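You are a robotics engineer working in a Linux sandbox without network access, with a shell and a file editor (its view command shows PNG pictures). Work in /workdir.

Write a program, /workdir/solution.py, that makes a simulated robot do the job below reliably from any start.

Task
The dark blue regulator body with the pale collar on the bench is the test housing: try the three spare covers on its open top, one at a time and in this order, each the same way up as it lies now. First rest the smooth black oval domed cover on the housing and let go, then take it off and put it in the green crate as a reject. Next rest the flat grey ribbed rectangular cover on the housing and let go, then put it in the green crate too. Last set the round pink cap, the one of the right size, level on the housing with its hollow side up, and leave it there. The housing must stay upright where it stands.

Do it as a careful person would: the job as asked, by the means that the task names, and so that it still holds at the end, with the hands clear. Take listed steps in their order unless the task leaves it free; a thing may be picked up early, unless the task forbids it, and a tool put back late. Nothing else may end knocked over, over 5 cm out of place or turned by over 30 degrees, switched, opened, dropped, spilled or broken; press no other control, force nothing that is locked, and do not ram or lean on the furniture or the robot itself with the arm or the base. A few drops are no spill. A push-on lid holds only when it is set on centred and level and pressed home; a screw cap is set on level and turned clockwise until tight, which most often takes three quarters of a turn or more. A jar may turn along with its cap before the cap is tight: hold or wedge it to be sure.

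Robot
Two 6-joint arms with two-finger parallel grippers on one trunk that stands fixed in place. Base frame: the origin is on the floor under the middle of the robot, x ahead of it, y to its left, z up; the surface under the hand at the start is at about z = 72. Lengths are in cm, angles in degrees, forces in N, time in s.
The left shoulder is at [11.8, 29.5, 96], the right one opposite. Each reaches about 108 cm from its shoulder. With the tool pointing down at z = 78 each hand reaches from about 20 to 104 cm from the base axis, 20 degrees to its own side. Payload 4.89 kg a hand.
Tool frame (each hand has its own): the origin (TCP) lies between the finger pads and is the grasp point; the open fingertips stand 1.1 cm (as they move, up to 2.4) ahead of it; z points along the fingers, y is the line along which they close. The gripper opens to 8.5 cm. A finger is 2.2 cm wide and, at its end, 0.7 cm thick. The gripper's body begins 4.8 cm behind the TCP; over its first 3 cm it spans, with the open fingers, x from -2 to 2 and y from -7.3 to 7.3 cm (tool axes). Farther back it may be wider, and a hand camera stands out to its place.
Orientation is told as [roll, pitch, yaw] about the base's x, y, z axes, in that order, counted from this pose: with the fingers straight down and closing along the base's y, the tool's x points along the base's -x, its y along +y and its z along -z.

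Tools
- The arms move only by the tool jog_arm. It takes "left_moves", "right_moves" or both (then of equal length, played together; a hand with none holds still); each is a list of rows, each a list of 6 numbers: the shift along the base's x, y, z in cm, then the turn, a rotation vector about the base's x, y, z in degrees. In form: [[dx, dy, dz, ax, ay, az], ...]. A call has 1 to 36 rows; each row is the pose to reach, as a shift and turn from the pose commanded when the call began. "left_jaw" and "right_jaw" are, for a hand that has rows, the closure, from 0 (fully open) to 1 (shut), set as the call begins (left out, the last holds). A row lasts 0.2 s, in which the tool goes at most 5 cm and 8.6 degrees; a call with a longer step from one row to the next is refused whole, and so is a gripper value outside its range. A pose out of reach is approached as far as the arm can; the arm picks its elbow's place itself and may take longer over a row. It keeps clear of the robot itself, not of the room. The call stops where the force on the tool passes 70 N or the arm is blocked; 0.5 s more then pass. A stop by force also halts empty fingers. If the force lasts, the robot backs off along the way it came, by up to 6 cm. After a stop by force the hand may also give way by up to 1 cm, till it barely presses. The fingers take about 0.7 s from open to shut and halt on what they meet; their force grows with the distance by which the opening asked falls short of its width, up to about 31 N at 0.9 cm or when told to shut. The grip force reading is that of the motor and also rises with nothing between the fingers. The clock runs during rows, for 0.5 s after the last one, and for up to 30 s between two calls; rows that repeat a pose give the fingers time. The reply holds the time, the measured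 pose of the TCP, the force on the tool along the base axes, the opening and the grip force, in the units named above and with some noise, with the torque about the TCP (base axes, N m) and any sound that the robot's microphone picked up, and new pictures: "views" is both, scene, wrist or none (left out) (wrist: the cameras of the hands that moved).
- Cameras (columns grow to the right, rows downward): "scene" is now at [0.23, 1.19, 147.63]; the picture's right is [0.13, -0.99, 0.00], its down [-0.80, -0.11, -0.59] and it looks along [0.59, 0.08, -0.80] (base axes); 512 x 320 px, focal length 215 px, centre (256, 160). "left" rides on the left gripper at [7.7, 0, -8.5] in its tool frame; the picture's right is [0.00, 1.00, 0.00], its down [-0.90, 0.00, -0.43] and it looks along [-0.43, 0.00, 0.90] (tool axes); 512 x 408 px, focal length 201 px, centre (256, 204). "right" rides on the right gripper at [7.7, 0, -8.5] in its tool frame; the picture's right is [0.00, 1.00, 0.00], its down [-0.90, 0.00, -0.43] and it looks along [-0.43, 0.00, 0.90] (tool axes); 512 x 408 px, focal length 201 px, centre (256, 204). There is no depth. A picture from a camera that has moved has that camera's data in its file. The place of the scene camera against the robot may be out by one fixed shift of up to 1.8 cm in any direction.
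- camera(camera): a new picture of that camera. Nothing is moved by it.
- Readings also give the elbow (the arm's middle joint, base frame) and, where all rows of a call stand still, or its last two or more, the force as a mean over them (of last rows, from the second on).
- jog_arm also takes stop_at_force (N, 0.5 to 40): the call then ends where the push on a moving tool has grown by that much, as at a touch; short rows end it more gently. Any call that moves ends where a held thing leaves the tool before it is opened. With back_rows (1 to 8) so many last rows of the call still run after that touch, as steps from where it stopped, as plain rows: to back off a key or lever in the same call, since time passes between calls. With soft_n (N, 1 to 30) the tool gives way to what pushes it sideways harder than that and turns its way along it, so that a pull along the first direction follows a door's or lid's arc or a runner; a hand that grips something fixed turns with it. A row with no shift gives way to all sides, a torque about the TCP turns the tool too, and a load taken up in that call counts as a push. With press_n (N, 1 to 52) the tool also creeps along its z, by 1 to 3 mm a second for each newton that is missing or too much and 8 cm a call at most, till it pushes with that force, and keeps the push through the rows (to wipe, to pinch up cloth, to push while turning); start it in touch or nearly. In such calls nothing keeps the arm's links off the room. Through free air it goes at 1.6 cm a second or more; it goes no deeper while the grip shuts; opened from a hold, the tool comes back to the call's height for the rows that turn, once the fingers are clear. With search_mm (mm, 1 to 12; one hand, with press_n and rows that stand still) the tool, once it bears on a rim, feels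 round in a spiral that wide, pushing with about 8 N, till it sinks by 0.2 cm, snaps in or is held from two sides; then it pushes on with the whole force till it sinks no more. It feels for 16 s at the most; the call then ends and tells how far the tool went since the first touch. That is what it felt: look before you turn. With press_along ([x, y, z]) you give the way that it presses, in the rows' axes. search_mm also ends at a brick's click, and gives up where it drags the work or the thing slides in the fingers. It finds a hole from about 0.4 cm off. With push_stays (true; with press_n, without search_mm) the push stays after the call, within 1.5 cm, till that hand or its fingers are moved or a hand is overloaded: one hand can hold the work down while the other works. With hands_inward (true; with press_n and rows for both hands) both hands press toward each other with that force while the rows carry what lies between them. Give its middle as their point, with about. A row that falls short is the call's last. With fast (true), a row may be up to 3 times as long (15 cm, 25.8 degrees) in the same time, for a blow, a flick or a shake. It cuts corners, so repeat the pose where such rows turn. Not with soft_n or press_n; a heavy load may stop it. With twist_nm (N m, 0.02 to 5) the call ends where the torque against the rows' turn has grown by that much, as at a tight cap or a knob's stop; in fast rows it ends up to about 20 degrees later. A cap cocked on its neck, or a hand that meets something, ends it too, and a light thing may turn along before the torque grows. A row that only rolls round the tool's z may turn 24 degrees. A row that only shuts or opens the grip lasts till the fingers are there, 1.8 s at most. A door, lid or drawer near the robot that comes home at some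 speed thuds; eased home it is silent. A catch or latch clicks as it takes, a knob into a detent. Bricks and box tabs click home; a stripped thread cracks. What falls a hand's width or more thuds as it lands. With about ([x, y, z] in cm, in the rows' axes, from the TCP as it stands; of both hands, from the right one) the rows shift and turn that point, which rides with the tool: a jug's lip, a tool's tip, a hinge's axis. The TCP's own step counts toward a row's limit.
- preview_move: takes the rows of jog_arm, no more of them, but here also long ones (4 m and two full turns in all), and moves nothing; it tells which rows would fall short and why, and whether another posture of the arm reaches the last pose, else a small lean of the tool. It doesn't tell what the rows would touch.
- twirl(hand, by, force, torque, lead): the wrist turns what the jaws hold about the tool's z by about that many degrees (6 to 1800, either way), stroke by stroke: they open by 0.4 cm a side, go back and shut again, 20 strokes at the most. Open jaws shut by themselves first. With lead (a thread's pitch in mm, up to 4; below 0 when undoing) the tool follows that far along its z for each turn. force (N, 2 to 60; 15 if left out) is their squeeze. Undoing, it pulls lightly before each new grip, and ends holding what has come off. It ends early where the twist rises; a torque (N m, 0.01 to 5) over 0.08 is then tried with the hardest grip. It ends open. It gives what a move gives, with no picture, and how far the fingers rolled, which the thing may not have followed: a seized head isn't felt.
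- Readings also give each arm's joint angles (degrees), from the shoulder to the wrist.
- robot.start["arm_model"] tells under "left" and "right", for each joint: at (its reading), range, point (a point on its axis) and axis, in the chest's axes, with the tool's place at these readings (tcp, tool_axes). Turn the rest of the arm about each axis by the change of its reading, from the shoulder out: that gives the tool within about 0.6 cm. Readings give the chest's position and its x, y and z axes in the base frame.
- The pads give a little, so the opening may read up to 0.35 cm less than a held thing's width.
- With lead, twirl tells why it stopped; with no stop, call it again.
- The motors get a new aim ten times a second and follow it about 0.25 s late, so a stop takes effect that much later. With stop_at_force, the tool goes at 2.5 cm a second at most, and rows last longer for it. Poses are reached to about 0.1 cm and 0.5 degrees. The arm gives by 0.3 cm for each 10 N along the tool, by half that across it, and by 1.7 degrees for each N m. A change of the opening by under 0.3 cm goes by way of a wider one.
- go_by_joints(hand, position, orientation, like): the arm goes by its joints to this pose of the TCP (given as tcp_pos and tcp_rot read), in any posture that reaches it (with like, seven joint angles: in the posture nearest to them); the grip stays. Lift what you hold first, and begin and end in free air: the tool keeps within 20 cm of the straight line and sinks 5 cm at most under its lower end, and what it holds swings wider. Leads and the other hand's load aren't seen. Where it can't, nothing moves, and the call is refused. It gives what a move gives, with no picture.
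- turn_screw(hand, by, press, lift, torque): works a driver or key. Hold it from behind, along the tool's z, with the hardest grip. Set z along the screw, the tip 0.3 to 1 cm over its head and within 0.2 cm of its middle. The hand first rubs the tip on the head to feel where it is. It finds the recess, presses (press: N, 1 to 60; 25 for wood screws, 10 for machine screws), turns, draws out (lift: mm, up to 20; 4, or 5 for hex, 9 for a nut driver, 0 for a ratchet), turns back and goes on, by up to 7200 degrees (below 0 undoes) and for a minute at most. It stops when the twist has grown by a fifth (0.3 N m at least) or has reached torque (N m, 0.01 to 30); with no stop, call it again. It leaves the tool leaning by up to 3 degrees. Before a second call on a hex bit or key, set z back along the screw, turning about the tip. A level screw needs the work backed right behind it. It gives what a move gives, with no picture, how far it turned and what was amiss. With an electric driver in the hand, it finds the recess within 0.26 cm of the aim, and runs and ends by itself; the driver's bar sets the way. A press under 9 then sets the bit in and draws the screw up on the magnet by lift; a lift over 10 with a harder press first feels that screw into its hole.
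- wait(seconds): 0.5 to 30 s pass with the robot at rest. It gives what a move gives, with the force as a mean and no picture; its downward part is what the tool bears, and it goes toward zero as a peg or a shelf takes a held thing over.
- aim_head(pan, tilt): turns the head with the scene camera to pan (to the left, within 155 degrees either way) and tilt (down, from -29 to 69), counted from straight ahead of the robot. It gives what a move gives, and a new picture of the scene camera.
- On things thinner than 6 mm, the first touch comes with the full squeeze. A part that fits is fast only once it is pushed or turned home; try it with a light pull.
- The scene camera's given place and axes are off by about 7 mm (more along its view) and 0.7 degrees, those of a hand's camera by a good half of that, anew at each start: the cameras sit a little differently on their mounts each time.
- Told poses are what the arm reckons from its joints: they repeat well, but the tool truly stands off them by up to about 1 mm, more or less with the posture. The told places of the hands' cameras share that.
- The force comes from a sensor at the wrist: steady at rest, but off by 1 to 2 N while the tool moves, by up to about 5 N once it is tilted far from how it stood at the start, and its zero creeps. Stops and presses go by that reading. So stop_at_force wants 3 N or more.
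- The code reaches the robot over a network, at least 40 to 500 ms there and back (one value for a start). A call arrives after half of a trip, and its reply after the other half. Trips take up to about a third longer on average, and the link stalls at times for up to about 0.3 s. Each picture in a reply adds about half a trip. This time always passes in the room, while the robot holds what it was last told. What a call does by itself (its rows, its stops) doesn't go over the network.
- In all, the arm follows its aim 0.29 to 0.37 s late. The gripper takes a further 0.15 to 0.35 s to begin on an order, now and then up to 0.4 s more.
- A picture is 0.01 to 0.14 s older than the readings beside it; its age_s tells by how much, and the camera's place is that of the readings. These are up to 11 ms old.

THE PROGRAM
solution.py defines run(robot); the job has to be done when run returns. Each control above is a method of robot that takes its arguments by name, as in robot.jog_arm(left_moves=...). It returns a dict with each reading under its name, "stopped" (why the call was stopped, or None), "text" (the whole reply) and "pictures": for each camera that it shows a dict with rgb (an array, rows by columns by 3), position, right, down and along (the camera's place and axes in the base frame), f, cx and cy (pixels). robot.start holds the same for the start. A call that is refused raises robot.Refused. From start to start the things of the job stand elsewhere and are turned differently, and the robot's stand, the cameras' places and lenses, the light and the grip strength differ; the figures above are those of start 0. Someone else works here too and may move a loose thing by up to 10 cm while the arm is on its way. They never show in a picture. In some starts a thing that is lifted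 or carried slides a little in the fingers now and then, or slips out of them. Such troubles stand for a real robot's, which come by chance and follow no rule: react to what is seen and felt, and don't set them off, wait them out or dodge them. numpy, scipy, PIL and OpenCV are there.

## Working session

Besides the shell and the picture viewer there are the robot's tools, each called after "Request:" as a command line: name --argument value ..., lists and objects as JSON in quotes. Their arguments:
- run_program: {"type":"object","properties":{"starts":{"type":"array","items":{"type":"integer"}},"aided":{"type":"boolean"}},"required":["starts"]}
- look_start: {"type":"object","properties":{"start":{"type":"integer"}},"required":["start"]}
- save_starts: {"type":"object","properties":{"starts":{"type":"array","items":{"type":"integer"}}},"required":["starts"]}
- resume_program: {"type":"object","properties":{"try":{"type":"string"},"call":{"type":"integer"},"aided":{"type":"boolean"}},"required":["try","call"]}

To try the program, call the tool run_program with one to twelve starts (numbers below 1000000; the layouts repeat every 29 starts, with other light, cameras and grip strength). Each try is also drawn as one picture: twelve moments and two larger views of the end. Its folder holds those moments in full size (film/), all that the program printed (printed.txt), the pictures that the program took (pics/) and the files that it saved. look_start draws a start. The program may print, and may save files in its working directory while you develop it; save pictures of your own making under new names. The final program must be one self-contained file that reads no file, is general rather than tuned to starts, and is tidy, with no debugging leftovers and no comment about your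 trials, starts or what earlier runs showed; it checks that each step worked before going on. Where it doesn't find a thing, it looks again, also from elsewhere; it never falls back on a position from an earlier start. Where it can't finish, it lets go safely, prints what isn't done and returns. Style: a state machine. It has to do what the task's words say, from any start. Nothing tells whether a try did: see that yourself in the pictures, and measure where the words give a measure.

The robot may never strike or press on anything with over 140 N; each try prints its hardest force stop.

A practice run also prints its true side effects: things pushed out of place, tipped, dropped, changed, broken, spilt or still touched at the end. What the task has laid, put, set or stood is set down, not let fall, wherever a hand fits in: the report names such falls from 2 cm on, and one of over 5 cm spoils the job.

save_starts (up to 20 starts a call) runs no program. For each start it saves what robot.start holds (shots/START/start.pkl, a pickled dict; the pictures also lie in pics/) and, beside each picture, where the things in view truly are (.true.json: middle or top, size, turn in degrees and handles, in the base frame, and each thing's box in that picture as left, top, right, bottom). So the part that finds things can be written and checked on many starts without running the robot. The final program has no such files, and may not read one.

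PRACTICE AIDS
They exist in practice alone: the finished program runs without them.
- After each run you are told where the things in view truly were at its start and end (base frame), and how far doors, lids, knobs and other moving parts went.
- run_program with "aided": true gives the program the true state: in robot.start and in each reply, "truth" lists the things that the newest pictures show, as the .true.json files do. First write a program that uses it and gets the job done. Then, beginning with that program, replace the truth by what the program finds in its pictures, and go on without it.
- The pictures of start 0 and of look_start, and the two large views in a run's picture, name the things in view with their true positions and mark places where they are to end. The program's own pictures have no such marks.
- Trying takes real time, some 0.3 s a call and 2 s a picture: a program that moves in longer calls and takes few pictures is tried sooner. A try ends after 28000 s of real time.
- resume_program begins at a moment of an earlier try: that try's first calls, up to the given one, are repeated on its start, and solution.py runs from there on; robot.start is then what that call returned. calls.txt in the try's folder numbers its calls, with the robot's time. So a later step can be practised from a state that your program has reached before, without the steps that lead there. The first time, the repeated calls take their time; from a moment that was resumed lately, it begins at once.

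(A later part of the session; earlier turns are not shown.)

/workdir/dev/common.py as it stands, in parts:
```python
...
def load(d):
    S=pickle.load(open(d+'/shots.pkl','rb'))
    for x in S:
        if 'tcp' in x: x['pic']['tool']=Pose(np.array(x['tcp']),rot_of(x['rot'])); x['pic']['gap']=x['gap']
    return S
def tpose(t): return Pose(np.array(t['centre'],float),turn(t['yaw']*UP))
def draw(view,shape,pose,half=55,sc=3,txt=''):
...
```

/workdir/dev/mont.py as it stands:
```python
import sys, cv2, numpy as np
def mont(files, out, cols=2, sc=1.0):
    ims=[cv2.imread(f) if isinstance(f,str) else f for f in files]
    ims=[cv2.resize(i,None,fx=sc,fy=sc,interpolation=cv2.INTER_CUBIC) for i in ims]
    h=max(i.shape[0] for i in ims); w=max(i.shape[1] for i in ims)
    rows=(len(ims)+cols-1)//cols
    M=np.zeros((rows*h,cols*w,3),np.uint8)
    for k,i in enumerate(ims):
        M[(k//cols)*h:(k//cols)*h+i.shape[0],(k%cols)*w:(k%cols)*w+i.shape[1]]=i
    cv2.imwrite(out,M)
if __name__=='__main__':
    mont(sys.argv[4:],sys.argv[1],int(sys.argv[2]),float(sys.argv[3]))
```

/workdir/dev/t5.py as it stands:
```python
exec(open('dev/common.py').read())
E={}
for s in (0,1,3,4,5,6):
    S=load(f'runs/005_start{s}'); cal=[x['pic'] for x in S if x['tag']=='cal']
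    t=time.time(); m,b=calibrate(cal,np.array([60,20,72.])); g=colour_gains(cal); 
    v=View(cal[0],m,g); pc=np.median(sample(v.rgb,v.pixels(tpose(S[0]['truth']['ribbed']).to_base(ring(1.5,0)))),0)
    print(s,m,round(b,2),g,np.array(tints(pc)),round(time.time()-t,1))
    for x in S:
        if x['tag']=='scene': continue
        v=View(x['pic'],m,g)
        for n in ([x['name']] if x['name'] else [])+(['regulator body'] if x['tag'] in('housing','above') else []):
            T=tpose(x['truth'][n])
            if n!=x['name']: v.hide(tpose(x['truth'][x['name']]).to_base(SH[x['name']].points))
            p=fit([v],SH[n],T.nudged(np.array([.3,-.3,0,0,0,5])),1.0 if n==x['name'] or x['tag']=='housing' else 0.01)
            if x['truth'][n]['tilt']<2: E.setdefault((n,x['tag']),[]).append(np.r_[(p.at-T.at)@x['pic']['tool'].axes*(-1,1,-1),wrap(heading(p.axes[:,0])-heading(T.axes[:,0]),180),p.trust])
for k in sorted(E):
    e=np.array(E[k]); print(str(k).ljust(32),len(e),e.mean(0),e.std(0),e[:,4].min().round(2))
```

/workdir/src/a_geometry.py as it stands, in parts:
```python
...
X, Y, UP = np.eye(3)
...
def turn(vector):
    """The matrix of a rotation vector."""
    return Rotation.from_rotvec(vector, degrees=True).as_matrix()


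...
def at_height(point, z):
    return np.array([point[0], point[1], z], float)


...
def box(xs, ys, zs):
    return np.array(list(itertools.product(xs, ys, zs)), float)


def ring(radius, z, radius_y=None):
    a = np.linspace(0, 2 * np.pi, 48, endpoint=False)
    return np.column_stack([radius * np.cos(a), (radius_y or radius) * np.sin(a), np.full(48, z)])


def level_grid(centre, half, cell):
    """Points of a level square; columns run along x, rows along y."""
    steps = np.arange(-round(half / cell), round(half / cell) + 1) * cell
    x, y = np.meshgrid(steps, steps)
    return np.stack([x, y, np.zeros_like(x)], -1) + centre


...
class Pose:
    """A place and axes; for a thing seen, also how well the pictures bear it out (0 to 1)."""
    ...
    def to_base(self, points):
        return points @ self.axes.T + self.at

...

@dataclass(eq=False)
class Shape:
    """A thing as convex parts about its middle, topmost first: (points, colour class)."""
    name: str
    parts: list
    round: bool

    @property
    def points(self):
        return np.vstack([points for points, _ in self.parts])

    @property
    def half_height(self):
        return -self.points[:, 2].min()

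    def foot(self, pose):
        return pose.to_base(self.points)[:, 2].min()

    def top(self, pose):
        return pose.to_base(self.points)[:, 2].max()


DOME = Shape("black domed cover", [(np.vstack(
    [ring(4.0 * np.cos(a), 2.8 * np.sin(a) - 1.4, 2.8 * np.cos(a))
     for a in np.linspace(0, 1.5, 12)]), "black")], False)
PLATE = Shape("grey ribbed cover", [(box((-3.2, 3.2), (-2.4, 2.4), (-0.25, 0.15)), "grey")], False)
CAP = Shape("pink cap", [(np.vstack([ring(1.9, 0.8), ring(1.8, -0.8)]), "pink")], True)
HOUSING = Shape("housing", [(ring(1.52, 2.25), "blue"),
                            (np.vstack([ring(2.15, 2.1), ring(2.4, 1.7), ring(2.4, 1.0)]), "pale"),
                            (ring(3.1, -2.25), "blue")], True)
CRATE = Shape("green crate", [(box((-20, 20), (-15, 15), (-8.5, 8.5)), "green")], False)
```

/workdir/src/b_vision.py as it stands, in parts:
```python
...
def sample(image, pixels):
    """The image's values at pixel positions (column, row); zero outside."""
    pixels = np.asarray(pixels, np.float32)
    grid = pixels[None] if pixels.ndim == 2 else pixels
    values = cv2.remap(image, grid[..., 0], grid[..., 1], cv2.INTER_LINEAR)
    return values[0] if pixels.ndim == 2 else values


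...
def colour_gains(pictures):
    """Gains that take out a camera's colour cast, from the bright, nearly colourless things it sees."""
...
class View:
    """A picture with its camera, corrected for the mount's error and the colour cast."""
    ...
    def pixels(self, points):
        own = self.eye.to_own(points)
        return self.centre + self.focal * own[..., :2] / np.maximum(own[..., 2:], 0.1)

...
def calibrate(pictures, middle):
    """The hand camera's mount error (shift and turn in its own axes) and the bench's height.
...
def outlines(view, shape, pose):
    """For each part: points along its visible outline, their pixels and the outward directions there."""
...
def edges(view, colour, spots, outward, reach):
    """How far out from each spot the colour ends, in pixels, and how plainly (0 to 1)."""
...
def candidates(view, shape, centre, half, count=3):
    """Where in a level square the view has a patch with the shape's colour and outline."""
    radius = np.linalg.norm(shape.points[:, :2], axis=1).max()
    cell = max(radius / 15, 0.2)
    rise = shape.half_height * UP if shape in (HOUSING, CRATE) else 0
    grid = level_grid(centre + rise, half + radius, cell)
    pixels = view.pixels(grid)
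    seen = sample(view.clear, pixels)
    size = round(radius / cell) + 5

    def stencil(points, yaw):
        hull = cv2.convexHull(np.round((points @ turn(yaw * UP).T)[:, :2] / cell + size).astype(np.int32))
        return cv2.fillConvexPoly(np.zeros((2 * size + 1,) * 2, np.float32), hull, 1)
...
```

```bash
cd /workdir && cat dev/lib.py dev/aided1.py dev/aided2.py; cat dev/t7.py; nproc
```

```text
import numpy as np, pickle
from scipy.spatial.transform import Rotation as Rot
R0=np.diag([-1.,1,-1])
def rot_of(rpy): return Rot.from_euler('xyz',rpy,degrees=True).as_matrix()@R0
class Arm:
    def __init__(s,robot,side):
        s.r=robot; s.side=side; s.last=robot.start
        s.p=np.array(robot.start[side+'_tcp_pos']); s.R=rot_of(robot.start[side+'_tcp_rot'])
    def move(s,p=None,R=None,jaw=None,step=4.5,views=None,hold=0,**kw):
        p=s.p if p is None else np.array(p,float); R=s.R if R is None else R
        d=p-s.p; rv=Rot.from_matrix(R@s.R.T).as_rotvec(degrees=True)
        n=max(1,int(np.ceil(max(np.linalg.norm(d)/step,np.linalg.norm(rv)/8))))
        rows=[list(np.r_[d,rv]*(i+1)/n) for i in range(n)]
        rows+= [rows[-1]]*hold
        a={s.side+'_moves':[[float(x) for x in r] for r in rows]}
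        if jaw is not None: a[s.side+'_jaw']=jaw
        if views: a['views']=views
        o=s.r.jog_arm(**a,**kw); s.last=o
        if o['stopped']:
            print('stopped',o['stopped'])
            s.p=np.array(o[s.side+'_tcp_pos']); s.R=rot_of(o[s.side+'_tcp_rot'])
        else: s.p=p; s.R=R
        return o
    def rep(s,tag=''):
        o=s.last; k=s.side
        print(tag,'t',o['time_s'],'cmd',np.round(s.p,2),o[k+'_tcp_pos'],o[k+'_tcp_rot'],'F',o[k+'_ft_force'],'gap',o[k+'_finger_gap'],o[k+'_grasp_force'])
def truth(o,name):
    for t in o.get('truth',[]) if isinstance(o.get('truth'),list) else o['truth']['things']:
        if t['name'].startswith(name): return t
import numpy as np, pickle
from scipy.spatial.transform import Rotation as Rot
R0=np.diag([-1.,1,-1])
def rot_of(rpy): return Rot.from_euler('xyz',rpy,degrees=True).as_matrix()@R0
class Arm:
    def __init__(s,robot,side):
        s.r=robot; s.side=side; s.last=robot.start
        s.p=np.array(robot.start[side+'_tcp_pos']); s.R=rot_of(robot.start[side+'_tcp_rot'])
    def move(s,p=None,R=None,jaw=None,step=4.5,views=None,hold=0,**kw):
        p=s.p if p is None else np.array(p,float); R=s.R if R is None else R
        d=p-s.p; rv=Rot.from_matrix(R@s.R.T).as_rotvec(degrees=True)
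        n=max(1,int(np.ceil(max(np.linalg.norm(d)/step,np.linalg.norm(rv)/8))))
        rows=[list(np.r_[d,rv]*(i+1)/n) for i in range(n)]
        rows+= [rows[-1]]*hold
        a={s.side+'_moves':[[float(x) for x in r] for r in rows]}
        if jaw is not None: a[s.side+'_jaw']=jaw
        if views: a['views']=views
        o=s.r.jog_arm(**a,**kw); s.last=o
        if o['stopped']:
            print('stopped',o['stopped'])
            s.p=np.array(o[s.side+'_tcp_pos']); s.R=rot_of(o[s.side+'_tcp_rot'])
        else: s.p=p; s.R=R
        return o
    def rep(s,tag=''):
        o=s.last; k=s.side
        print(tag,'t',o['time_s'],'cmd',np.round(s.p,2),o[k+'_tcp_pos'],o[k+'_tcp_rot'],'F',o[k+'_ft_force'],'gap',o[k+'_finger_gap'],o[k+'_grasp_force'])
def truth(o,name):
    for t in o.get('truth',[]) if isinstance(o.get('truth'),list) else o['truth']['things']:
        if t['name'].startswith(name): return t
def tip(gap): return 1.1+np.sqrt(5.75**2-(3.7-(8.5-gap)/2)**2)-4.4
def jaw(gap): return float(np.clip(1-gap/8.5,0,1))
class Lost(Exception): pass
def run(robot):
    L=Arm(robot,'left'); Rr=Arm(robot,'right'); shots=[]
    try: job(robot,L,Rr,shots)
    finally: pickle.dump(shots,open('shots.pkl','wb'))
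    print('.'*3000)
def job(robot,L,Rr,shots):
    Rr.move([45,-62,120]); known={}
    NAMES=['domed','ribbed','bottle','regulator body','green crate']
    def note(o):
        for n in NAMES:
            t=truth(o,n)
            if t: known[n]=t
    note(robot.start)
    def see(tag,name=None):
        o=robot.camera(camera='left'); note(o)
        shots.append(dict(tag=tag,name=name,pic=o['pictures']['left'],truth=dict(known),tcp=L.last['left_tcp_pos'],rot=L.last['left_tcp_rot'],gap=L.last['left_finger_gap']))
        if name:
            t=known[name]; L.rep(tag); print('     ',name,t['centre'],t['yaw'],t['tilt'],'rel',np.round(L.R.T@(np.array(t['centre'])-L.last['left_tcp_pos']),2),'H',known['regulator body']['centre'],'C',known.get('green crate',{}).get('centre')); return t
    def go(p,R=None,**k):
        o=L.move(p,R,**k)
        if o['stopped']:
            if 'left the tool' in o['stopped']: L.rep('LOST'); print(o['text'][-200:]); raise Lost()
            raise RuntimeError('blocked')
    def touch(dz,step=0.1):
        o=L.move(L.p-[0,0,dz],step=step,stop_at_force=3); L.rep('touch'); return o
    for p,rpy in [((55,20,100),(0,0,0)),((70,15,100),(0,0,0)),((64,20,98),(0,25,0)),((60,12,99),(0,20,-80)),((60,22,99),(0,-10,-40)),((58,18,99),(0,-10,40)),((60,26,99),(0,20,80))]:
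        go(p,rot_of(rpy),hold=2); see('cal')
    go([45,45,105],rot_of([0,0,0]))
    o=robot.aim_head(pan=0,tilt=50); note(o); shots.append(dict(tag='scene',name=None,pic=o['pictures']['scene'],truth=dict(known)))
    def pick(name,w,op,onh):
        c=np.array(known[name]['centre']); R=rot_of([0,0,0])
        if not onh and np.hypot(*(L.p-c)[:2])>15:
            go([L.p[0],L.p[1],max(L.p[2],96)]); go([c[0]+5,c[1],96],R,jaw=jaw(op),hold=1); c=np.array(see('high',name)['centre'])
        for i in range(4):
            t=known[name]; c=np.array(t['centre']); z0=t['foot_top_z'][0]
            yaw=(t['yaw']+120)%180-120 if name!='bottle' else 0
            if c[1]-known['green crate']['centre'][1]<31 and c[0]<known['green crate']['centre'][0]+20 and name!='ribbed': yaw=-90
            R=rot_of([0,0,yaw]); go(np.r_[c[:2],z0+8]-5*R[:,0],R,jaw=jaw(op),hold=2); t=see('close',name)
            if np.linalg.norm(t['centre']-c)>0.3: print('MOVED'); continue
            go([c[0],c[1],t['foot_top_z'][1]+tip(op)+0.8],hold=2); t=see('hover',name)
            if np.linalg.norm(t['centre']-c)>0.3: print('MOVED'); go(L.p+[0,0,4]); continue
            break
        o=L.move([c[0],c[1],z0+tip(op)+0.5],step=0.4,stop_at_force=4)
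        if not onh: touch(1.2); print('expected',z0+tip(op))
        go([c[0],c[1],z0+tip(w)+(-0.2 if onh else 0.08)],R); go(None,jaw=1.0); see('grip',name)
        go([c[0],c[1],max(z0+tip(w)+3,77.5)],step=2,hold=1); see('lift',name)
    for k,(name,w,op) in enumerate([('domed',7.8,8.5),('ribbed',4.8,6.6),('bottle',3.8,5.8)]):
        stage=0
        for att in range(6):
          try:
            if stage==0:
                pick(name,w,op,False)
                H=np.array(known['regulator body']['centre']); R=rot_of([0,0,0])
                go([L.p[0],L.p[1],82]); go([H[0]+5.5,H[1],82],R,step=3,hold=2); t=see('housing',name)
                H=np.array(known['regulator body']['centre']); off=np.array(t['centre'])-L.p; fz=t['foot_top_z'][0]-L.p[2]
                go([H[0]-off[0],H[1]-off[1],77.7-fz],hold=2); see('above',name); p=L.p.copy()
                touch(2); go([p[0],p[1],L.p[2]+0.05],R); go(None,jaw=jaw(op)); go(L.p+[0,0,6]); stage=1
                if name=='bottle':
                    go(L.p+[5,0,0],hold=2); see('final',name); go(L.p+[-10,0,0],hold=2); see('final',name); break
            pick(name,w,op,known[name]['foot_top_z'][0]>76)
            C=np.array(known['green crate']['centre'])
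            go([L.p[0],L.p[1],96]); go([C[0]+3,C[1]+(6 if k else -6),96],rot_of([0,0,0]),hold=2); see('crate',name)
            C=np.array(known['green crate']['centre']); go([C[0]+3,C[1]+(6 if k else -6),96])
            go([L.p[0],L.p[1],73.2+tip(w)+1.5]); touch(2.5); go(L.p+[0,0,0.1]); go(None,jaw=jaw(op)); go([L.p[0],L.p[1],96],hold=2); see('crated',name)
            break
          except Lost:
            go(L.p+[0,0,3],jaw=0.0,hold=4); t=see('lost',name)
            if abs(t['centre'][1]-known['green crate']['centre'][1])<19 and abs(t['centre'][0]-known['green crate']['centre'][0])<14: go([L.p[0],L.p[1],96]); break
    go([60,30,105])
import numpy as np, pickle
from scipy.spatial.transform import Rotation as Rot
R0=np.diag([-1.,1,-1])
def rot_of(rpy): return Rot.from_euler('xyz',rpy,degrees=True).as_matrix()@R0
class Arm:
    def __init__(s,robot,side):
        s.r=robot; s.side=side; s.last=robot.start
        s.p=np.array(robot.start[side+'_tcp_pos']); s.R=rot_of(robot.start[side+'_tcp_rot'])
    def move(s,p=None,R=None,jaw=None,step=4.5,views=None,hold=0,**kw):
        p=s.p if p is None else np.array(p,float); R=s.R if R is None else R
        d=p-s.p; rv=Rot.from_matrix(R@s.R.T).as_rotvec(degrees=True)
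        n=max(1,int(np.ceil(max(np.linalg.norm(d)/step,np.linalg.norm(rv)/8))))
        rows=[list(np.r_[d,rv]*(i+1)/n) for i in range(n)]
        rows+= [rows[-1]]*hold
        a={s.side+'_moves':[[float(x) for x in r] for r in rows]}
        if jaw is not None: a[s.side+'_jaw']=jaw
        if views: a['views']=views
        o=s.r.jog_arm(**a,**kw); s.last=o
        if o['stopped']:
            print('stopped',o['stopped'])
            s.p=np.array(o[s.side+'_tcp_pos']); s.R=rot_of(o[s.side+'_tcp_rot'])
        else: s.p=p; s.R=R
        return o
    def rep(s,tag=''):
        o=s.last; k=s.side
        print(tag,'t',o['time_s'],'cmd',np.round(s.p,2),o[k+'_tcp_pos'],o[k+'_tcp_rot'],'F',o[k+'_ft_force'],'gap',o[k+'_finger_gap'],o[k+'_grasp_force'])
def truth(o,name):
    for t in o.get('truth',[]) if isinstance(o.get('truth'),list) else o['truth']['things']:
        if t['name'].startswith(name): return t
import sys
def tip(gap): return 1.1+np.sqrt(5.75**2-(3.7-(8.5-gap)/2)**2)-4.4
def jaw(gap): return float(np.clip(1-gap/8.5,0,1))
def run(robot):
    L=Arm(robot,'left'); Rr=Arm(robot,'right'); shots=[]
    so=sys.stdout; sys.stdout=open('log.txt','w')
    try: job(robot,L,Rr,shots)
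    finally: pickle.dump(shots,open('shots.pkl','wb')); sys.stdout.close(); sys.stdout=so
def job(robot,L,Rr,shots):
    PARK=[64,-46,135]
    Rr.move(PARK); known={}; print(Rr.last['right_joint angles'])
    NAMES=['domed','ribbed','bottle','regulator body','green crate','crate plastic']
    def note(o):
        for n in NAMES:
            t=truth(o,n)
            if t: known[n]=t
    note(robot.start)
    def see(tag,name=None):
        o=robot.camera(camera='left'); note(o)
        shots.append(dict(tag=tag,name=name,pic=o['pictures']['left'],truth=dict(known),tcp=L.last['left_tcp_pos'],rot=L.last['left_tcp_rot'],gap=L.last['left_finger_gap']))
        if name: return known[name]
    def go(p,R=None,A=L,**k):
        o=A.move(p,R,**k)
        if A is Rr or (R is not None and R[2,2]>-0.5): A.rep(A.side); print('    ',o[A.side+'_joint angles'])
        if o['stopped']: raise RuntimeError('blocked'+o['stopped'])
        if np.linalg.norm(A.p-o[A.side+'_tcp_pos'])>1 or np.abs(A.R-rot_of(o[A.side+'_tcp_rot'])).max()>0.06: raise RuntimeError('short')
    def touch(dz,step=0.1,A=L):
        o=A.move(A.p-[0,0,dz],step=step,stop_at_force=3); A.rep('touch'); return o
    o=robot.aim_head(pan=-10,tilt=55); note(o); shots.append(dict(tag='scene',name=None,pic=o['pictures']['scene'],truth=dict(known)))
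    for p,rpy in [((55,20,100),(0,0,0)),((70,15,100),(0,0,0)),((64,20,98),(0,25,0)),((60,12,99),(0,20,-80)),((60,22,99),(0,-10,-40)),((58,18,99),(0,-10,40)),((60,26,99),(0,20,80))]:
        go(p,rot_of(rpy),hold=2); see('cal')
    C=np.array(known['crate plastic']['top']); D=rot_of([0,0,0])
    for off in ((8,8,103),(6,0,108),(3,-7,99)):
        go([C[0]+off[0],C[1]+off[1],off[2]],D,hold=2); see('cratelook')
    H=np.array(known['regulator body']['centre'])
    for z in (96,88):
        for dy in (-2.5,2.5): go([H[0]+3,H[1]+dy,z],D,hold=2); see('stereo','regulator body')
    for name,w,op,w2,op2 in [('domed',7.8,8.5,7.9,8.5),('ribbed',4.8,6.6,6.4,8.0),('bottle',3.8,5.8,3.8,5.6)]:
        t=known[name]; c=np.array(t['centre']); z0=t['foot_top_z'][0]; h=t['foot_top_z'][1]-z0
        go([L.p[0],L.p[1],96],D)
        for dy in (-2.5,2.5): go([c[0]+3,c[1]+dy,96],D,hold=2,jaw=0.0); see('stereo',name)
        def tour(tag):
            for yaw,lean,dx,dz in ((0,0,5,7),(0,-20,0,6),(0,-45,0,5),(-60,-40,0,5),(-90,0,5,7)):
                R=rot_of([0,lean,yaw]); go(np.r_[c[:2],z0+dz]-dx*R[:,0],R,hold=2); see(tag,name)
        tour('up')
        yaw=(t['yaw']+120)%180-120 if name!='bottle' else 0
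        R=rot_of([0,0,yaw]); go([c[0],c[1],z0+6],R,jaw=jaw(op)); go([c[0],c[1],z0+tip(w)+0.08],step=1); go(None,jaw=1.0); go(L.p+[0,0,22])
        M=np.array([48,0,112.]); RL=rot_of([-90,0,-35]); RR=rot_of([0,-90,55]); d=RR[:,2]
        go(M+8*d,rot_of([0,0,-35])); go(M+(tip(w)-0.08)*d,RL)
        go(M-20*d+[0,0,5],rot_of([0,0,55]),A=Rr,jaw=jaw(op2)); go(M-8*d,RR,A=Rr)
        o=robot.camera(camera='scene')
        deep=min(h,1.6)+0.3 if name!='bottle' else 1.3
        o=Rr.move(M+(deep-tip(w2))*d,step=0.4,stop_at_force=5); Rr.rep('in'); go(None,A=Rr,jaw=1.0); L.last=Rr.last; L.rep('left')
        o=robot.camera(camera='scene'); o=robot.camera(camera='right')
        go(None,jaw=jaw(op)); go(L.p+8*d); go([50,45,112],D)
        go([c[0],c[1],104],rot_of([0,0,30]),A=Rr); go([c[0],c[1],z0+tip(w2)+2.5],A=Rr); touch(3.5,A=Rr); go(Rr.p+[0,0,0.1],A=Rr); go(None,A=Rr,jaw=jaw(op2))
        go([c[0],c[1],110],A=Rr); go(PARK,D,A=Rr)
        go([c[0]+3,c[1],96],D,hold=2,jaw=0.0); t=see('high',name); print(t); c=np.array(t['centre'])
        tour('down')
    go([L.p[0],L.p[1],100],D)
exec(open('dev/common.py').read())
D=[]
for s in (0,1,3,4,6):
    S=load(f'runs/005_start{s}'); cal=[x['pic'] for x in S if x['tag']=='cal']
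    m,b=calibrate(cal,np.array([60,20,72.])); g=colour_gains(cal)
    D+=[(x['name'],View(x['pic'],m,g),tpose(x['truth'][x['name']])) for x in S if x['name'] and x['truth'][x['name']]['tilt']<1]
def dome(p): return Shape('',[(np.vstack([ring(p[0]*np.cos(a)**p[4],p[2]+(p[3]-p[2])*np.sin(a),p[1]*np.cos(a)**p[4]) for a in np.linspace(0,1.5,12)]),'black')],False)
def cap(p): return Shape('',[(np.vstack([ring(p[0],p[2]),ring(p[1],p[3])]),'pink')],True)
def plate(p): return Shape('',[(box((-p[0],p[0]),(-p[1],p[1]),(p[2],p[3])),'grey')],False)
for n,mk,p in (('domed',dome,[4,2.8,-1.2,1.4,1]),('bottle',cap,[1.9,1.8,.8,-.8]),('ribbed',plate,[3.2,2.4,-.25,.15])):
    p=np.array(p,float)
    for it in range(3):
        obs=[]
        for k,v,T in D:
            if k==n:
                for col,own,sp,o in outlines(v,mk(p),T):
                    m,pl=edges(v,col,sp,o,4); obs.append((v,T,(sp+o*m[:,None])[pl>.2],o[pl>.2]))
        def res(q):
            pts=mk(q).points
            return np.concatenate([(v.pixels(T.to_base(pts))@o.T).max(0)-(e*o).sum(1) for v,T,e,o in obs if len(e)])
        r=least_squares(res,p,loss='soft_l1',f_scale=0.7); p=r.x
    print(n,p,np.median(abs(r.fun)))
2
```

```bash
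cd /workdir && time python dev/t5.py; cat dev/t6.py; cat shots/0/pics/000_scene.true.json | head -c 3000
```

```text
0 [ 0.04 -0.08  0.16 -0.16 -0.23  0.19] 71.92 [0.97 1.   1.06] [  0.    -0.01 129.6 ] 3.1
1 [ 0.23 -0.22 -0.47  0.29 -0.28  0.03] 72.08 [0.96 1.   1.04] [ -0.     0.01 121.85] 2.4
3 [ 0.31 -0.18  0.44  0.57  0.01  0.05] 72.09 [0.98 1.   1.04] [ -0.01   0.01 148.71] 2.3
4 [-0.09  0.22 -0.37  0.42  0.47 -0.27] 72.06 [1.01 1.   1.04] [ -0.   -0.  164.8] 2.3
5 [ 0.   -0.1  -0.25  0.29 -0.02  0.26] 72.07 [0.95 1.   1.08] [  0.    -0.   149.14] 2.1
6 [-0.23 -0.29 -0.23 -0.43 -0.17 -0.26] 72.08 [0.95 1.   1.1 ] [  0.    -0.01 126.83] 2.7
('bottle', 'above')              5 [ 0.16  0.06 -0.18  5.    0.68] [0.16 0.09 0.17 0.   0.06] 0.57
('bottle', 'close')              5 [-0.05  0.02  0.01  5.    0.91] [0.07 0.07 0.05 0.   0.07] 0.77
('bottle', 'final')              10 [ 0.14  0.06 -0.21  5.    0.74] [0.17 0.07 0.12 0.   0.08] 0.53
('bottle', 'grip')               5 [ 0.28 -0.   -0.3   5.    0.81] [0.06 0.08 0.04 0.   0.06] 0.71
('bottle', 'high')               5 [-0.09 -0.01  0.69  5.    0.95] [0.07 0.08 0.19 0.   0.01] 0.93
('bottle', 'housing')            5 [ 0.29  0.03 -0.33  5.    0.69] [0.05 0.08 0.06 0.   0.02] 0.66
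('bottle', 'hover')              5 [ 0.22  0.02 -0.3   5.    0.83] [0.08 0.07 0.04 0.   0.07] 0.69
('bottle', 'lift')               5 [ 0.24 -0.01 -0.28  5.    0.79] [0.05 0.07 0.06 0.   0.05] 0.74
('domed', 'above')               4 [ 0.32  0.04 -0.02 -0.69  0.48] [0.29 0.1  0.13 4.93 0.13] 0.32
('domed', 'close')               15 [ 0.11 -0.02 -0.35  0.92  0.57] [0.26 0.12 0.52 2.   0.09] 0.49
('domed', 'crate')               4 [0.17 0.01 0.12 0.73 0.67] [0.04 0.05 0.06 1.99 0.05] 0.6
('domed', 'crated')              5 [ 0.68 -0.1  -1.45  6.72  0.54] [0.31 0.09 0.53 3.65 0.07] 0.4
('domed', 'grip')                10 [ 0.43 -0.05 -0.17  0.93  0.4 ] [0.19 0.13 0.24 4.96 0.1 ] 0.28
('domed', 'high')                6 [ 0.03 -0.01 -0.76  0.24  0.76] [0.09 0.07 0.09 0.62 0.04] 0.7
('domed', 'housing')             4 [ 0.26  0.1   0.08 -0.79  0.47] [0.3  0.04 0.1  2.89 0.06] 0.36
('domed', 'hover')               10 [ 0.29 -0.01 -0.11  1.19  0.55] [0.29 0.12 0.25 3.6  0.11] 0.36
('domed', 'lift')                10 [ 0.38 -0.07 -0.09  2.7   0.43] [0.32 0.13 0.35 3.6  0.13] 0.27
('regulator body', 'above')      15 [ 0.04  0.03 -0.    5.    0.81] [0.08 0.07 0.   0.   0.04] 0.7
('regulator body', 'housing')    15 [-0.02  0.03 -0.    5.    0.82] [0.07 0.07 0.04 0.   0.01] 0.8
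('ribbed', 'above')              4 [-0.07  0.02  0.14 -0.4   0.8 ] [0.06 0.05 0.09 0.1  0.03] 0.78
('ribbed', 'close')              16 [-0.   -0.    0.02 -0.12  0.93] [0.07 0.08 0.06 0.23 0.02] 0.88
('ribbed', 'crate')              5 [ 0.17  0.01 -0.1  -0.19  0.89] [0.11 0.06 0.08 0.36 0.05] 0.81
('ribbed', 'crated')             5 [ 0.1  -0.04 -0.29 -0.19  0.82] [0.1  0.07 0.05 0.29 0.03] 0.77
('ribbed', 'grip')               11 [ 0.14 -0.01 -0.1  -0.27  0.84] [0.18 0.09 0.19 0.27 0.07] 0.68
('ribbed', 'high')               5 [-0.    0.03 -0.05  0.11  0.79] [0.07 0.08 0.1  0.33 0.05] 0.71
('ribbed', 'housing')            4 [ 0.09  0.   -0.02  0.33  0.8 ] [0.09 0.06 0.12 0.12 0.06] 0.71
('ribbed', 'hover')              11 [ 0.15 -0.02 -0.04 -0.29  0.85] [0.15 0.09 0.15 0.17 0.05] 0.77
('ribbed', 'lift')               11 [ 0.24 -0.01 -0.17  0.05  0.81] [0.16 0.08 0.11 0.25 0.1 ] 0.61
('ribbed', 'lost')               1 [ 0.23 -0.14 -0.27  0.49  0.86] [0. 0. 0. 0. 0.] 0.86
exec(open('dev/common.py').read())
ims=[]
for s in (1,3):
    S=load(f'runs/005_start{s}'); cal=[x['pic'] for x in S if x['tag']=='cal']
    m,b=calibrate(cal,np.array([60,20,72.])); g=colour_gains(cal)
    for n,tag in (('domed','close'),('domed','hover'),('domed','housing'),('bottle','lift'),('ribbed','lift')):
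        x=[x for x in S if x['name']==n and x['tag']==tag][0]
        ims.append(draw(View(x['pic'],m,g),SH[n],tpose(x['truth'][n]),70 if n!='bottle' else 45,2.6 if n!='bottle' else 4))
mont(ims,'dev/a.png',5)
{"time_s": 0.0, "things": [{"name": "domed plastic cover", "centre": [45.0, 19.1, 73.4], "size": [8.0, 7.8, 2.8], "yaw": -154.0, "tilt": 0, "foot_top_z": [72.0, 74.8], "box": [220, 170, 234, 187]}, {"name": "regulator body", "centre": [86.4, 22.2, 74.6], "size": [6.2, 6.0, 4.5], "yaw": -100.0, "tilt": 0, "foot_top_z": [72.4, 76.9], "box": [232, 104, 244, 116]}, {"name": "crate plastic", "top": [40.5, -19.1, 73.2], "size": [36.2, 26.2], "yaw": -90.0}, {"name": "ribbed plastic cover", "centre": [61.8, 18.3, 72.6], "size": [6.4, 4.8, 0.5], "yaw": -60.0, "tilt": 0, "foot_top_z": [72.4, 72.9], "box": [228, 142, 245, 154]}, {"name": "bottle cap", "centre": [45.2, 33.7, 72.8], "size": [3.8, 3.7, 1.6], "yaw": 138.0, "tilt": 0, "foot_top_z": [72.0, 73.6], "box": [188, 169, 197, 178]}, {"name": "green crate", "centre": [40.5, -19.1, 80.5], "size": [40.0, 30.0, 17.0], "yaw": -90.0, "tilt": 0, "foot_top_z": [72.0, 89.0], "handles": [[40.5, 0.4, 87.5], [40.5, -38.6, 87.5]], "box": [267, 137, 412, 245]}, {"name": "open cream sack", "centre": [50.7, 77.5, 81.6], "size": [37.8, 39.1, 19.2], "yaw": -90.0, "tilt": 0, "foot_top_z": [72.0, 91.2], "box": [62, 109, 140, 179]}]}
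real	0m22.840s
user	0m22.164s
sys	0m1.078s
```

View /workdir/start0/pics/000_scene.png

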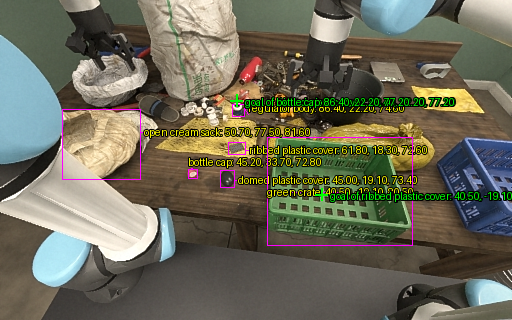

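```bash
cd /workdir && python dev/t6.py && cat > dev/t8.py <<'E'
exec(open('dev/common.py').read())
ims=[]
for s in (7,0):
    S=load(f'runs/007_start{s}'); cal=[x['pic'] for x in S if x['tag']=='cal']
    m,b=calibrate(cal,np.array([60,20,72.])); g=colour_gains(cal)
    for x in S:
        if x['name']=='domed' and x['tag'] in ('up','down'):
            t=x['truth']['domed']; print(s,x['tag'],t['centre'],t['yaw'],t['tilt'],t['foot_top_z'])
            T=tpose(t)
            if x['tag']=='down': T=Pose(T.at,T.axes@turn(180*X))
            ims.append(draw(View(x['pic'],m,g),DOME,T,80,2.2))
mont(ims,'dev/b.png',5)
E
python dev/t8.py
```

```text
7 up [44.1, 19.5, 73.4] 49.0 0 [72.0, 74.8]
7 up [44.1, 19.5, 73.4] 49.0 0 [72.0, 74.8]
7 up [44.1, 19.5, 73.4] 49.0 0 [72.0, 74.8]
7 up [44.1, 19.5, 73.4] 49.0 0 [72.0, 74.8]
7 up [44.1, 19.5, 73.4] 49.0 0 [72.0, 74.8]
7 down [44.2, 19.5, 73.4] -60.0 180 [72.0, 74.8]
7 down [44.2, 19.5, 73.4] -60.0 180 [72.0, 74.8]
7 down [44.2, 19.5, 73.4] -60.0 180 [72.0, 74.8]
7 down [44.2, 19.5, 73.4] -60.0 180 [72.0, 74.8]
7 down [44.2, 19.5, 73.4] -60.0 180 [72.0, 74.8]
0 up [45.0, 19.1, 73.4] -154.0 0 [72.0, 74.8]
0 up [45.0, 19.1, 73.4] -154.0 0 [72.0, 74.8]
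0 up [45.0, 19.1, 73.4] -154.0 0 [72.0, 74.8]
0 up [45.0, 19.1, 73.4] -154.0 0 [72.0, 74.8]
0 up [45.0, 19.1, 73.4] -154.0 0 [72.0, 74.8]
0 down [45.0, 19.1, 73.4] 120.0 180 [72.0, 74.8]
0 down [45.0, 19.1, 73.4] 120.0 180 [72.0, 74.8]
0 down [45.0, 19.1, 73.4] 120.0 180 [72.0, 74.8]
0 down [45.0, 19.1, 73.4] 120.0 180 [72.0, 74.8]
0 down [45.0, 19.1, 73.4] 120.0 180 [72.0, 74.8]
```

View /workdir/dev/b.png

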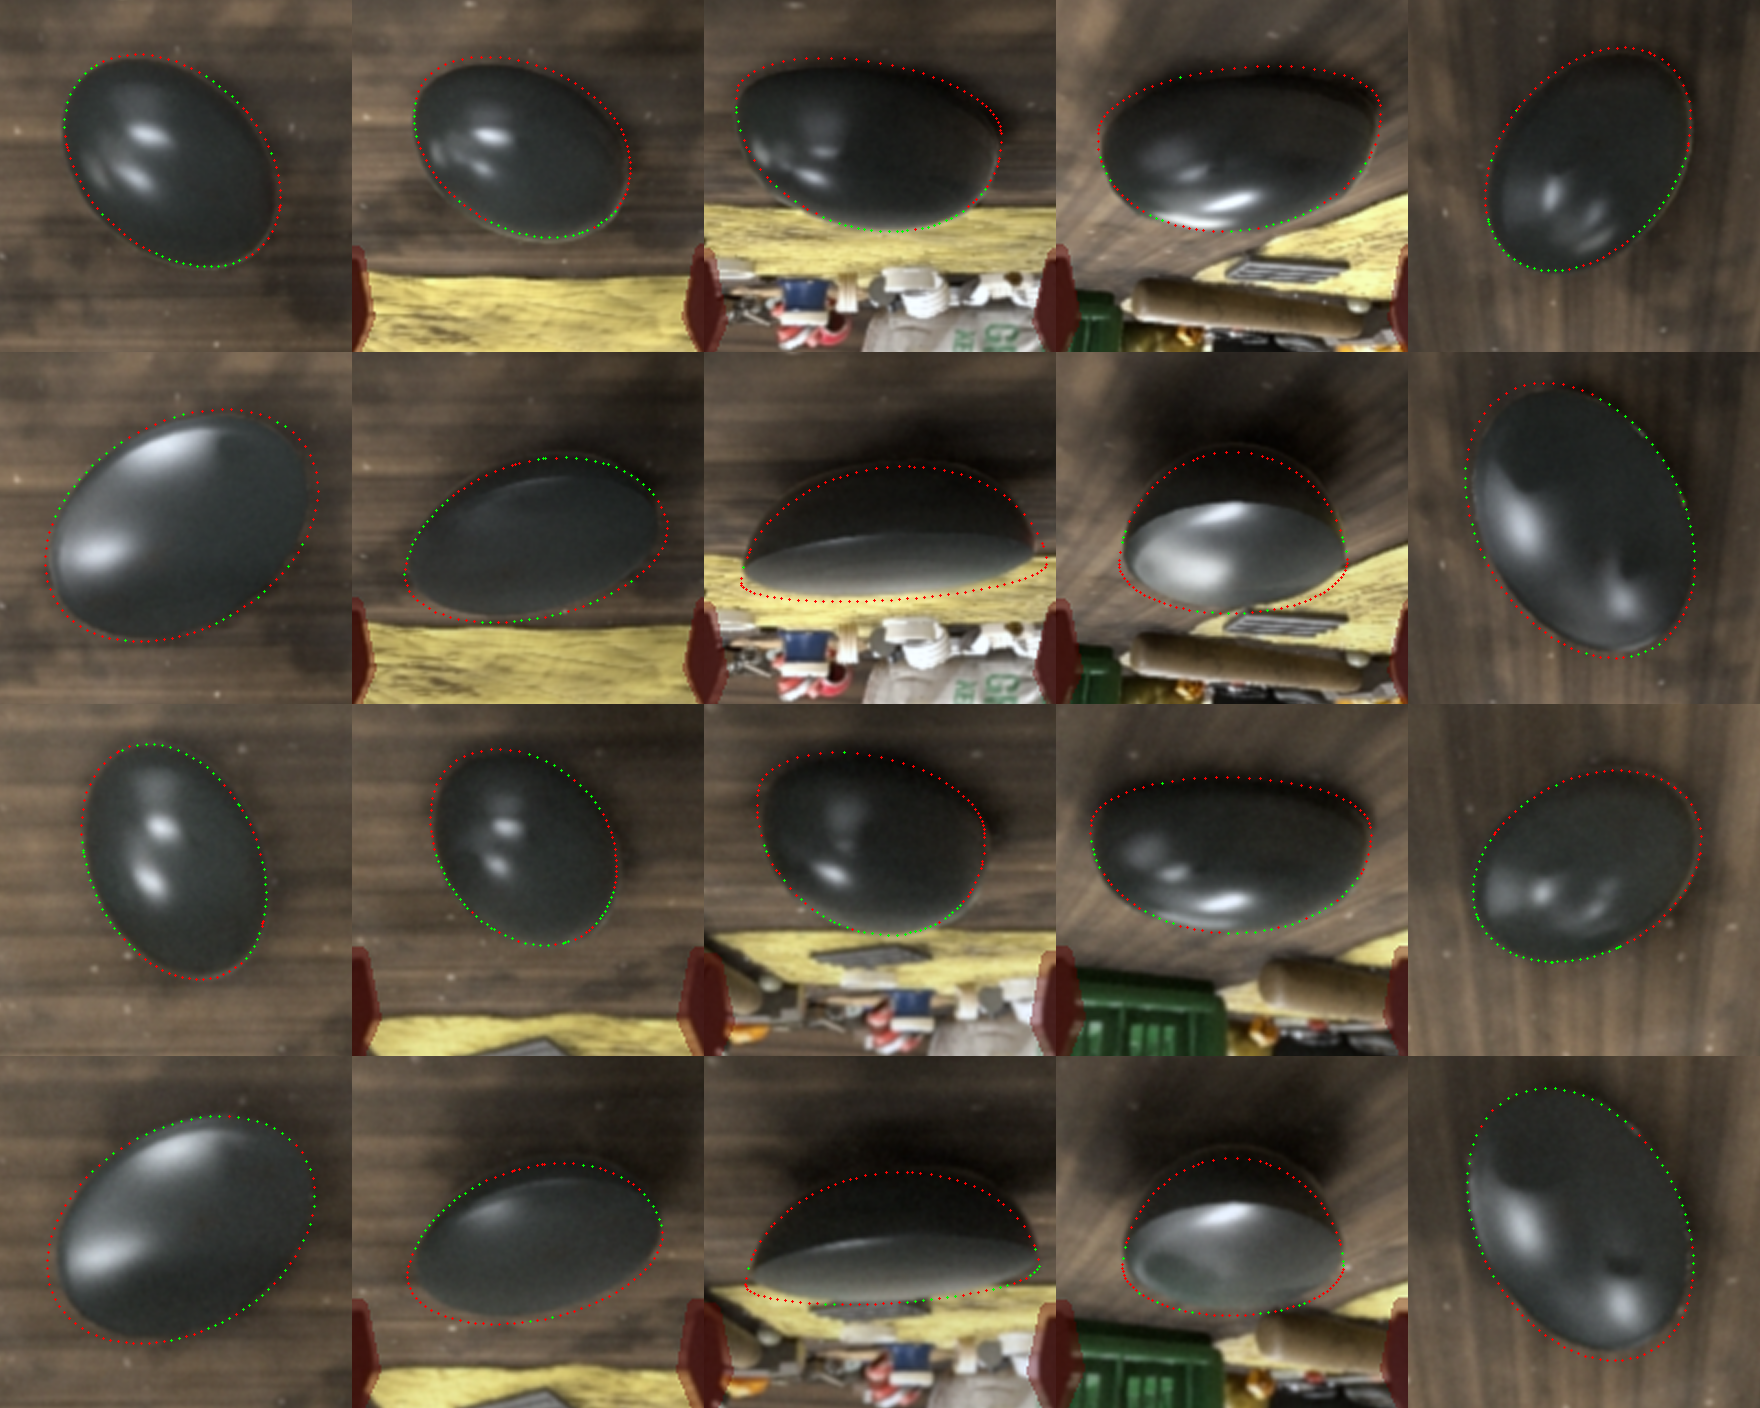

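```bash
cd /workdir && cat > dev/data.py <<'E'
import os
def calibrated(d):
    S=load(d); f=d+'/cal.pkl'
    if not os.path.exists(f):
        cal=[x['pic'] for x in S if x['tag']=='cal']
        m,b=calibrate(cal,np.array([60,20,72.])); pickle.dump((m,b,colour_gains(cal)),open(f,'wb'))
    m,b,g=pickle.load(open(f,'rb'))
    for x in S:
        if x['tag']!='scene': x['v']=(lambda x=x: View(x['pic'],m,g))
    return S,b
def tp2(x,n=None):
    t=x['truth'][n or x['name']]; T=tpose(t)
    return Pose(T.at,T.axes@turn(180*X)) if t['tilt']>170 else T
RUNS=[f'runs/005_start{s}' for s in (0,1,3,4,5,6)]+['runs/007_start7','runs/007_start0']
E
echo "exec(open('/workdir/dev/data.py').read())" >> dev/common.py
cat > dev/t7.py <<'E'
exec(open('dev/common.py').read())
D=[]
for r in RUNS:
    S,b=calibrated(r)
    D+=[(x['name'],x['v'](),tp2(x)) for x in S if x['name'] and x['truth'][x['name']]['tilt'] in(0,180)]*1
    D+=[(x['name'],x['v'](),tp2(x)) for x in S if x['tag'] in('up','down')]*3
def dome(p): return Shape('',[(np.vstack([ring(p[0]*np.cos(a)**p[4],p[2]+(p[3]-p[2])*np.sin(a)**p[5],p[1]*np.cos(a)**p[4]) for a in np.linspace(0,1.5,12)]),'black')],False)
def cap(p): return Shape('',[(np.vstack([ring(p[0],p[2]),ring(p[1],p[3]),ring(p[4],p[5])]),'pink')],True)
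def plate(p): return Shape('',[(box((-p[0],p[0]),(-p[1],p[1]),(p[2],p[3])),'grey')],False)
for n,mk,p in (('domed',dome,[3.85,2.75,-1.05,1.4,1,1]),('bottle',cap,[1.9,1.6,.75,-.8,1.85,-.5]),('ribbed',plate,[3.2,2.4,-.25,.15])):
    p=np.array(p,float); p0=p.copy()
    for it in range(3):
        obs=[]
        for k,v,T in D:
            if k==n:
                for col,own,sp,o in outlines(v,mk(p),T):
                    m,pl=edges(v,col,sp,o,4); obs.append((v,T,(sp+o*m[:,None])[pl>.15],o[pl>.15]))
        def res(q):
            pts=mk(q).points
            return np.concatenate([(v.pixels(T.to_base(pts))@o.T).max(0)-(e*o).sum(1) for v,T,e,o in obs if len(e)]+[q-p0])
        r=least_squares(res,p,loss='soft_l1',f_scale=0.7); p=r.x
    print(n,p,np.median(abs(r.fun)))
E
time python dev/t7.py
```

```text
domed [ 3.87  2.76 -1.16  1.25  0.78  0.96] 0.9322071187328049
bottle [ 1.9   1.6   0.73 -0.8   1.69 -0.84] 0.7499999898510339
ribbed [ 3.14  2.37 -0.2   0.23] 0.7563964999716859
real	0m29.790s
user	0m32.627s
sys	0m2.352s
```

View /workdir/dev/a.png

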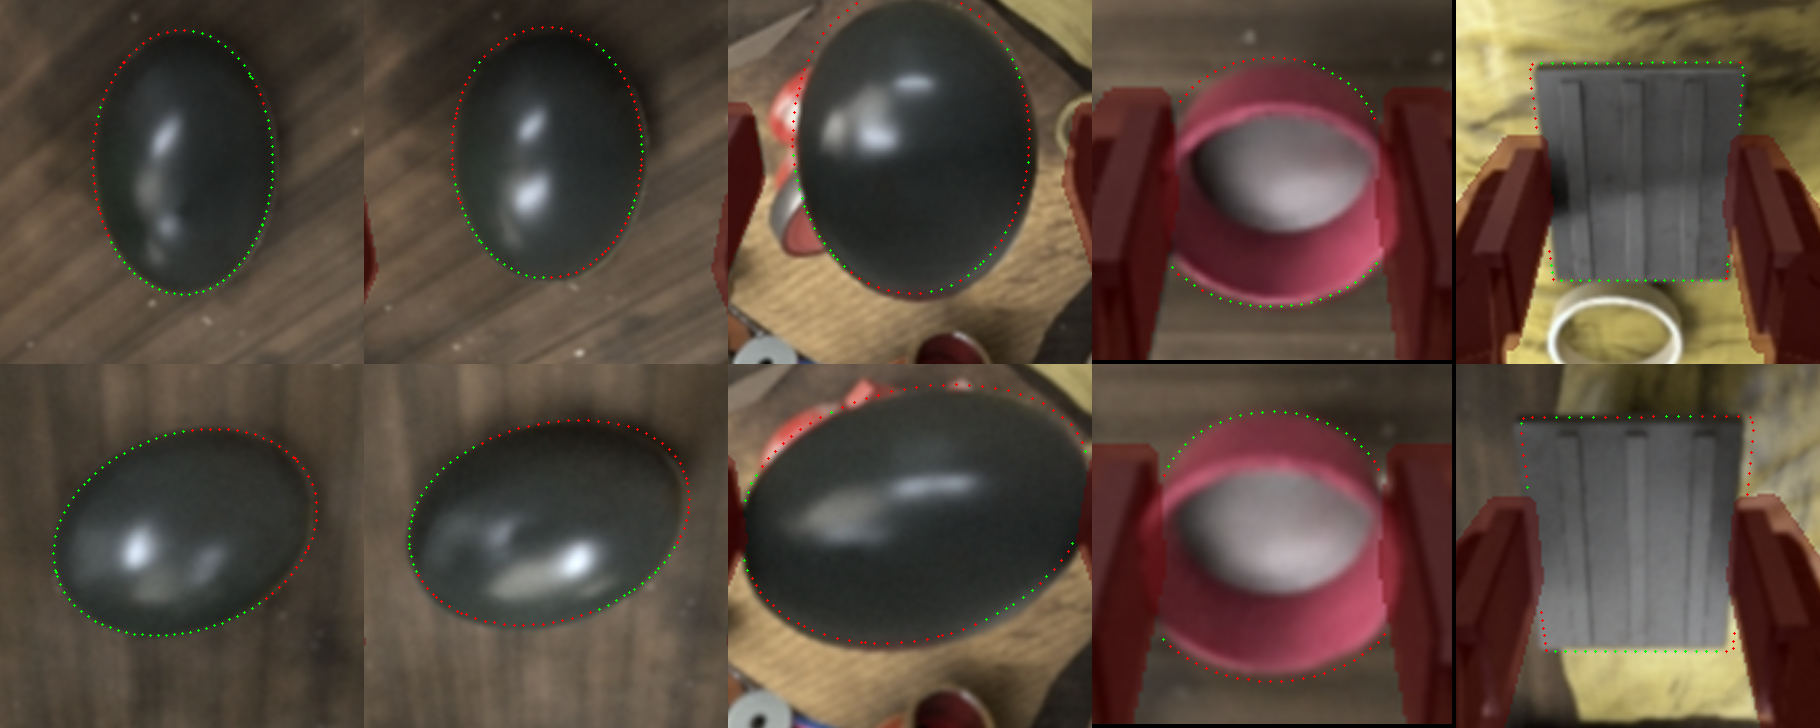

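```bash
cd /workdir && python - <<'E'
s=open('src/a_geometry.py').read()
i=s.index("@dataclass(eq=False)\nclass Shape")
s=s[:i]+'''@dataclass(eq=False)
class Shape:
    """A thing about its middle: the room it takes, and its convex parts (points, colour), topmost first."""
    name: str
    body: np.ndarray
    parts: list
    round: bool = False

    @property
    def half(self):
        return self.body.max(axis=0)

    @property
    def radius(self):
        return np.linalg.norm(self.body[:, :2], axis=1).max()

    @property
    def skin(self):
        return np.vstack([points for points, _ in self.parts])

    def foot(self, pose):
        return pose.to_base(self.body)[:, 2].min()

    def top(self, pose):
        return pose.to_base(self.body)[:, 2].max()


DOME = Shape("black domed cover", drum(3.95, 1.4), [(np.vstack(
    [ring(3.87 * np.cos(a) ** 0.78, 2.42 * np.sin(a) - 1.16, 2.76 * np.cos(a) ** 0.78)
     for a in np.linspace(0, 1.5, 12)]), "black")])
PLATE = Shape("grey ribbed cover", block(3.2, 2.4, 0.25), [(block(3.16, 2.38, 0.2), "grey")])
CAP = Shape("pink cap", drum(1.9, 0.8), [(np.vstack([ring(1.9, 0.74), ring(1.68, -0.8)]), "pink")], round=True)
HOUSING = Shape("housing", np.vstack([ring(3.1, -2.25), ring(3.1, 0.0), ring(2.4, 2.25)]),
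                [(ring(1.52, 2.25), "blue"),
                 (np.vstack([ring(2.15, 2.1), ring(2.4, 1.7), ring(2.4, 1.0)]), "pale"),
                 (ring(3.1, -2.25), "blue")], round=True)
CRATE = Shape("green crate", block(20, 15, 8.5), [(block(20, 15, 8.5), "green")])
'''
s=s.replace('''def level_grid(''','''def block(*half):
    return box(*[(-h, h) for h in half])


def drum(radius, half_height):
    return np.vstack([ring(radius, -half_height), ring(radius, half_height)])


def level_grid(''')
open('src/a_geometry.py','w').write(s)
s=open('src/b_vision.py').read()
s=s.replace("    radius = np.linalg.norm(shape.points[:, :2], axis=1).max()\n","    radius = shape.radius\n").replace("shape.half_height * UP","shape.half[2] * UP")
s+='''

def stereo_points(first, second, nearest=9.0):
    """Points on whatever two views show; the second is the first shifted toward the picture's right."""
    base = np.linalg.norm(second.eye.at - first.eye.at)
    span = 16 * int(np.ceil(first.focal * base / nearest / 16))
    matcher = cv2.StereoSGBM_create(0, span, 5, P1=600, P2=2400, uniquenessRatio=12, speckleWindowSize=120,
                                    speckleRange=1, mode=cv2.STEREO_SGBM_MODE_SGBM_3WAY)
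    images = [np.clip(255 * (view.rgb / 255) ** 0.6, 0, 255).astype(np.uint8) for view in (first, second)]

    def shifts(a, b):
        a, b = (np.pad(image, ((0, 0), (span, 0), (0, 0))) for image in (a, b))
        return matcher.compute(a, b)[:, span:].astype(np.float32) / 16

    forth, back = shifts(*images), shifts(images[1][:, ::-1], images[0][:, ::-1])[:, ::-1]
    here = np.stack(np.meshgrid(*map(np.arange, forth.shape[::-1])), -1).astype(np.float32)
    there = here - forth[..., None] * (1, 0)
    sure = ((forth > 2) & (abs(sample(np.ascontiguousarray(back), there) - forth) < 1)
            & (first.clear > 0) & (sample(second.clear, there) > 0.99))
    sure = cv2.erode(sure.astype(np.uint8), np.ones((3, 3))) > 0
    own = np.column_stack([here[sure] - first.centre, np.full(sure.sum(), first.focal)])
    return first.eye.to_base(own * base / forth[sure, None])
'''
open('src/b_vision.py','w').write(s)
E
python dev/t5.py | tail -28 | grep -v ribbed
cat > dev/t9.py <<'E'
exec(open('dev/common.py').read())
def hmap(P,c,half=20,cell=0.2,z0=71.5,z1=80):
    n=int(2*half/cell); H=np.full((n,n),-1.0); ij=((c[:2]+half-P[:,:2])/cell).astype(int); ok=((ij>=0)&(ij<n)).all(1)
    np.maximum.at(H,(ij[ok,0],ij[ok,1]),P[ok,2]); im=cv2.applyColorMap(np.clip((H-z0)/(z1-z0)*255,0,255).astype(np.uint8),cv2.COLORMAP_TURBO); im[H<0]=0; im[H>z1+3]=255
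    return cv2.resize(im,None,fx=2,fy=2,interpolation=0)
if __name__=='__main__':
  ims=[]
  for r in RUNS[-2:]:
    S,b=calibrated(r); st=[x for x in S if x['tag']=='stereo']
    for a,bb in list(zip(st[::2],st[1::2]))[:4]:
        t=time.time(); P=stereo_points(a['v'](),bb['v']()); print(len(P),time.time()-t); c=tp2(a).at
        ims.append(hmap(P,c))
  for a in st[::2][:4]:
    v=a['v'](); g=level_grid(at_height(tp2(a).at,73),20,0.1); ims.append(np.clip(sample(v.rgb,v.pixels(g)),0,255).astype(np.uint8).transpose(1,0,2)[::-1,::-1,::-1][:400,:400])
  mont(ims,'dev/a.png',4)
E
python dev/t9.py
```

```text
0 [ 0.04 -0.08  0.16 -0.16 -0.23  0.19] 71.92 [0.97 1.   1.06] [  0.    -0.01 129.6 ] 2.1
128883 0.07776570320129395
115196 0.10037589073181152
135531 0.09830403327941895
127026 0.08448266983032227
126604 0.10805487632751465
111801 0.08577346801757812
119765 0.11191987991333008
126846 0.09996557235717773Traceback (most recent call last):
  File "/workdir/dev/t5.py", line 13, in <module>
    if n!=x['name']: v.hide(tpose(x['truth'][x['name']]).to_base(SH[x['name']].points))
                                                                 ^^^^^^^^^^^^^^^^^^^^
AttributeError: 'Shape' object has no attribute 'points'
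```

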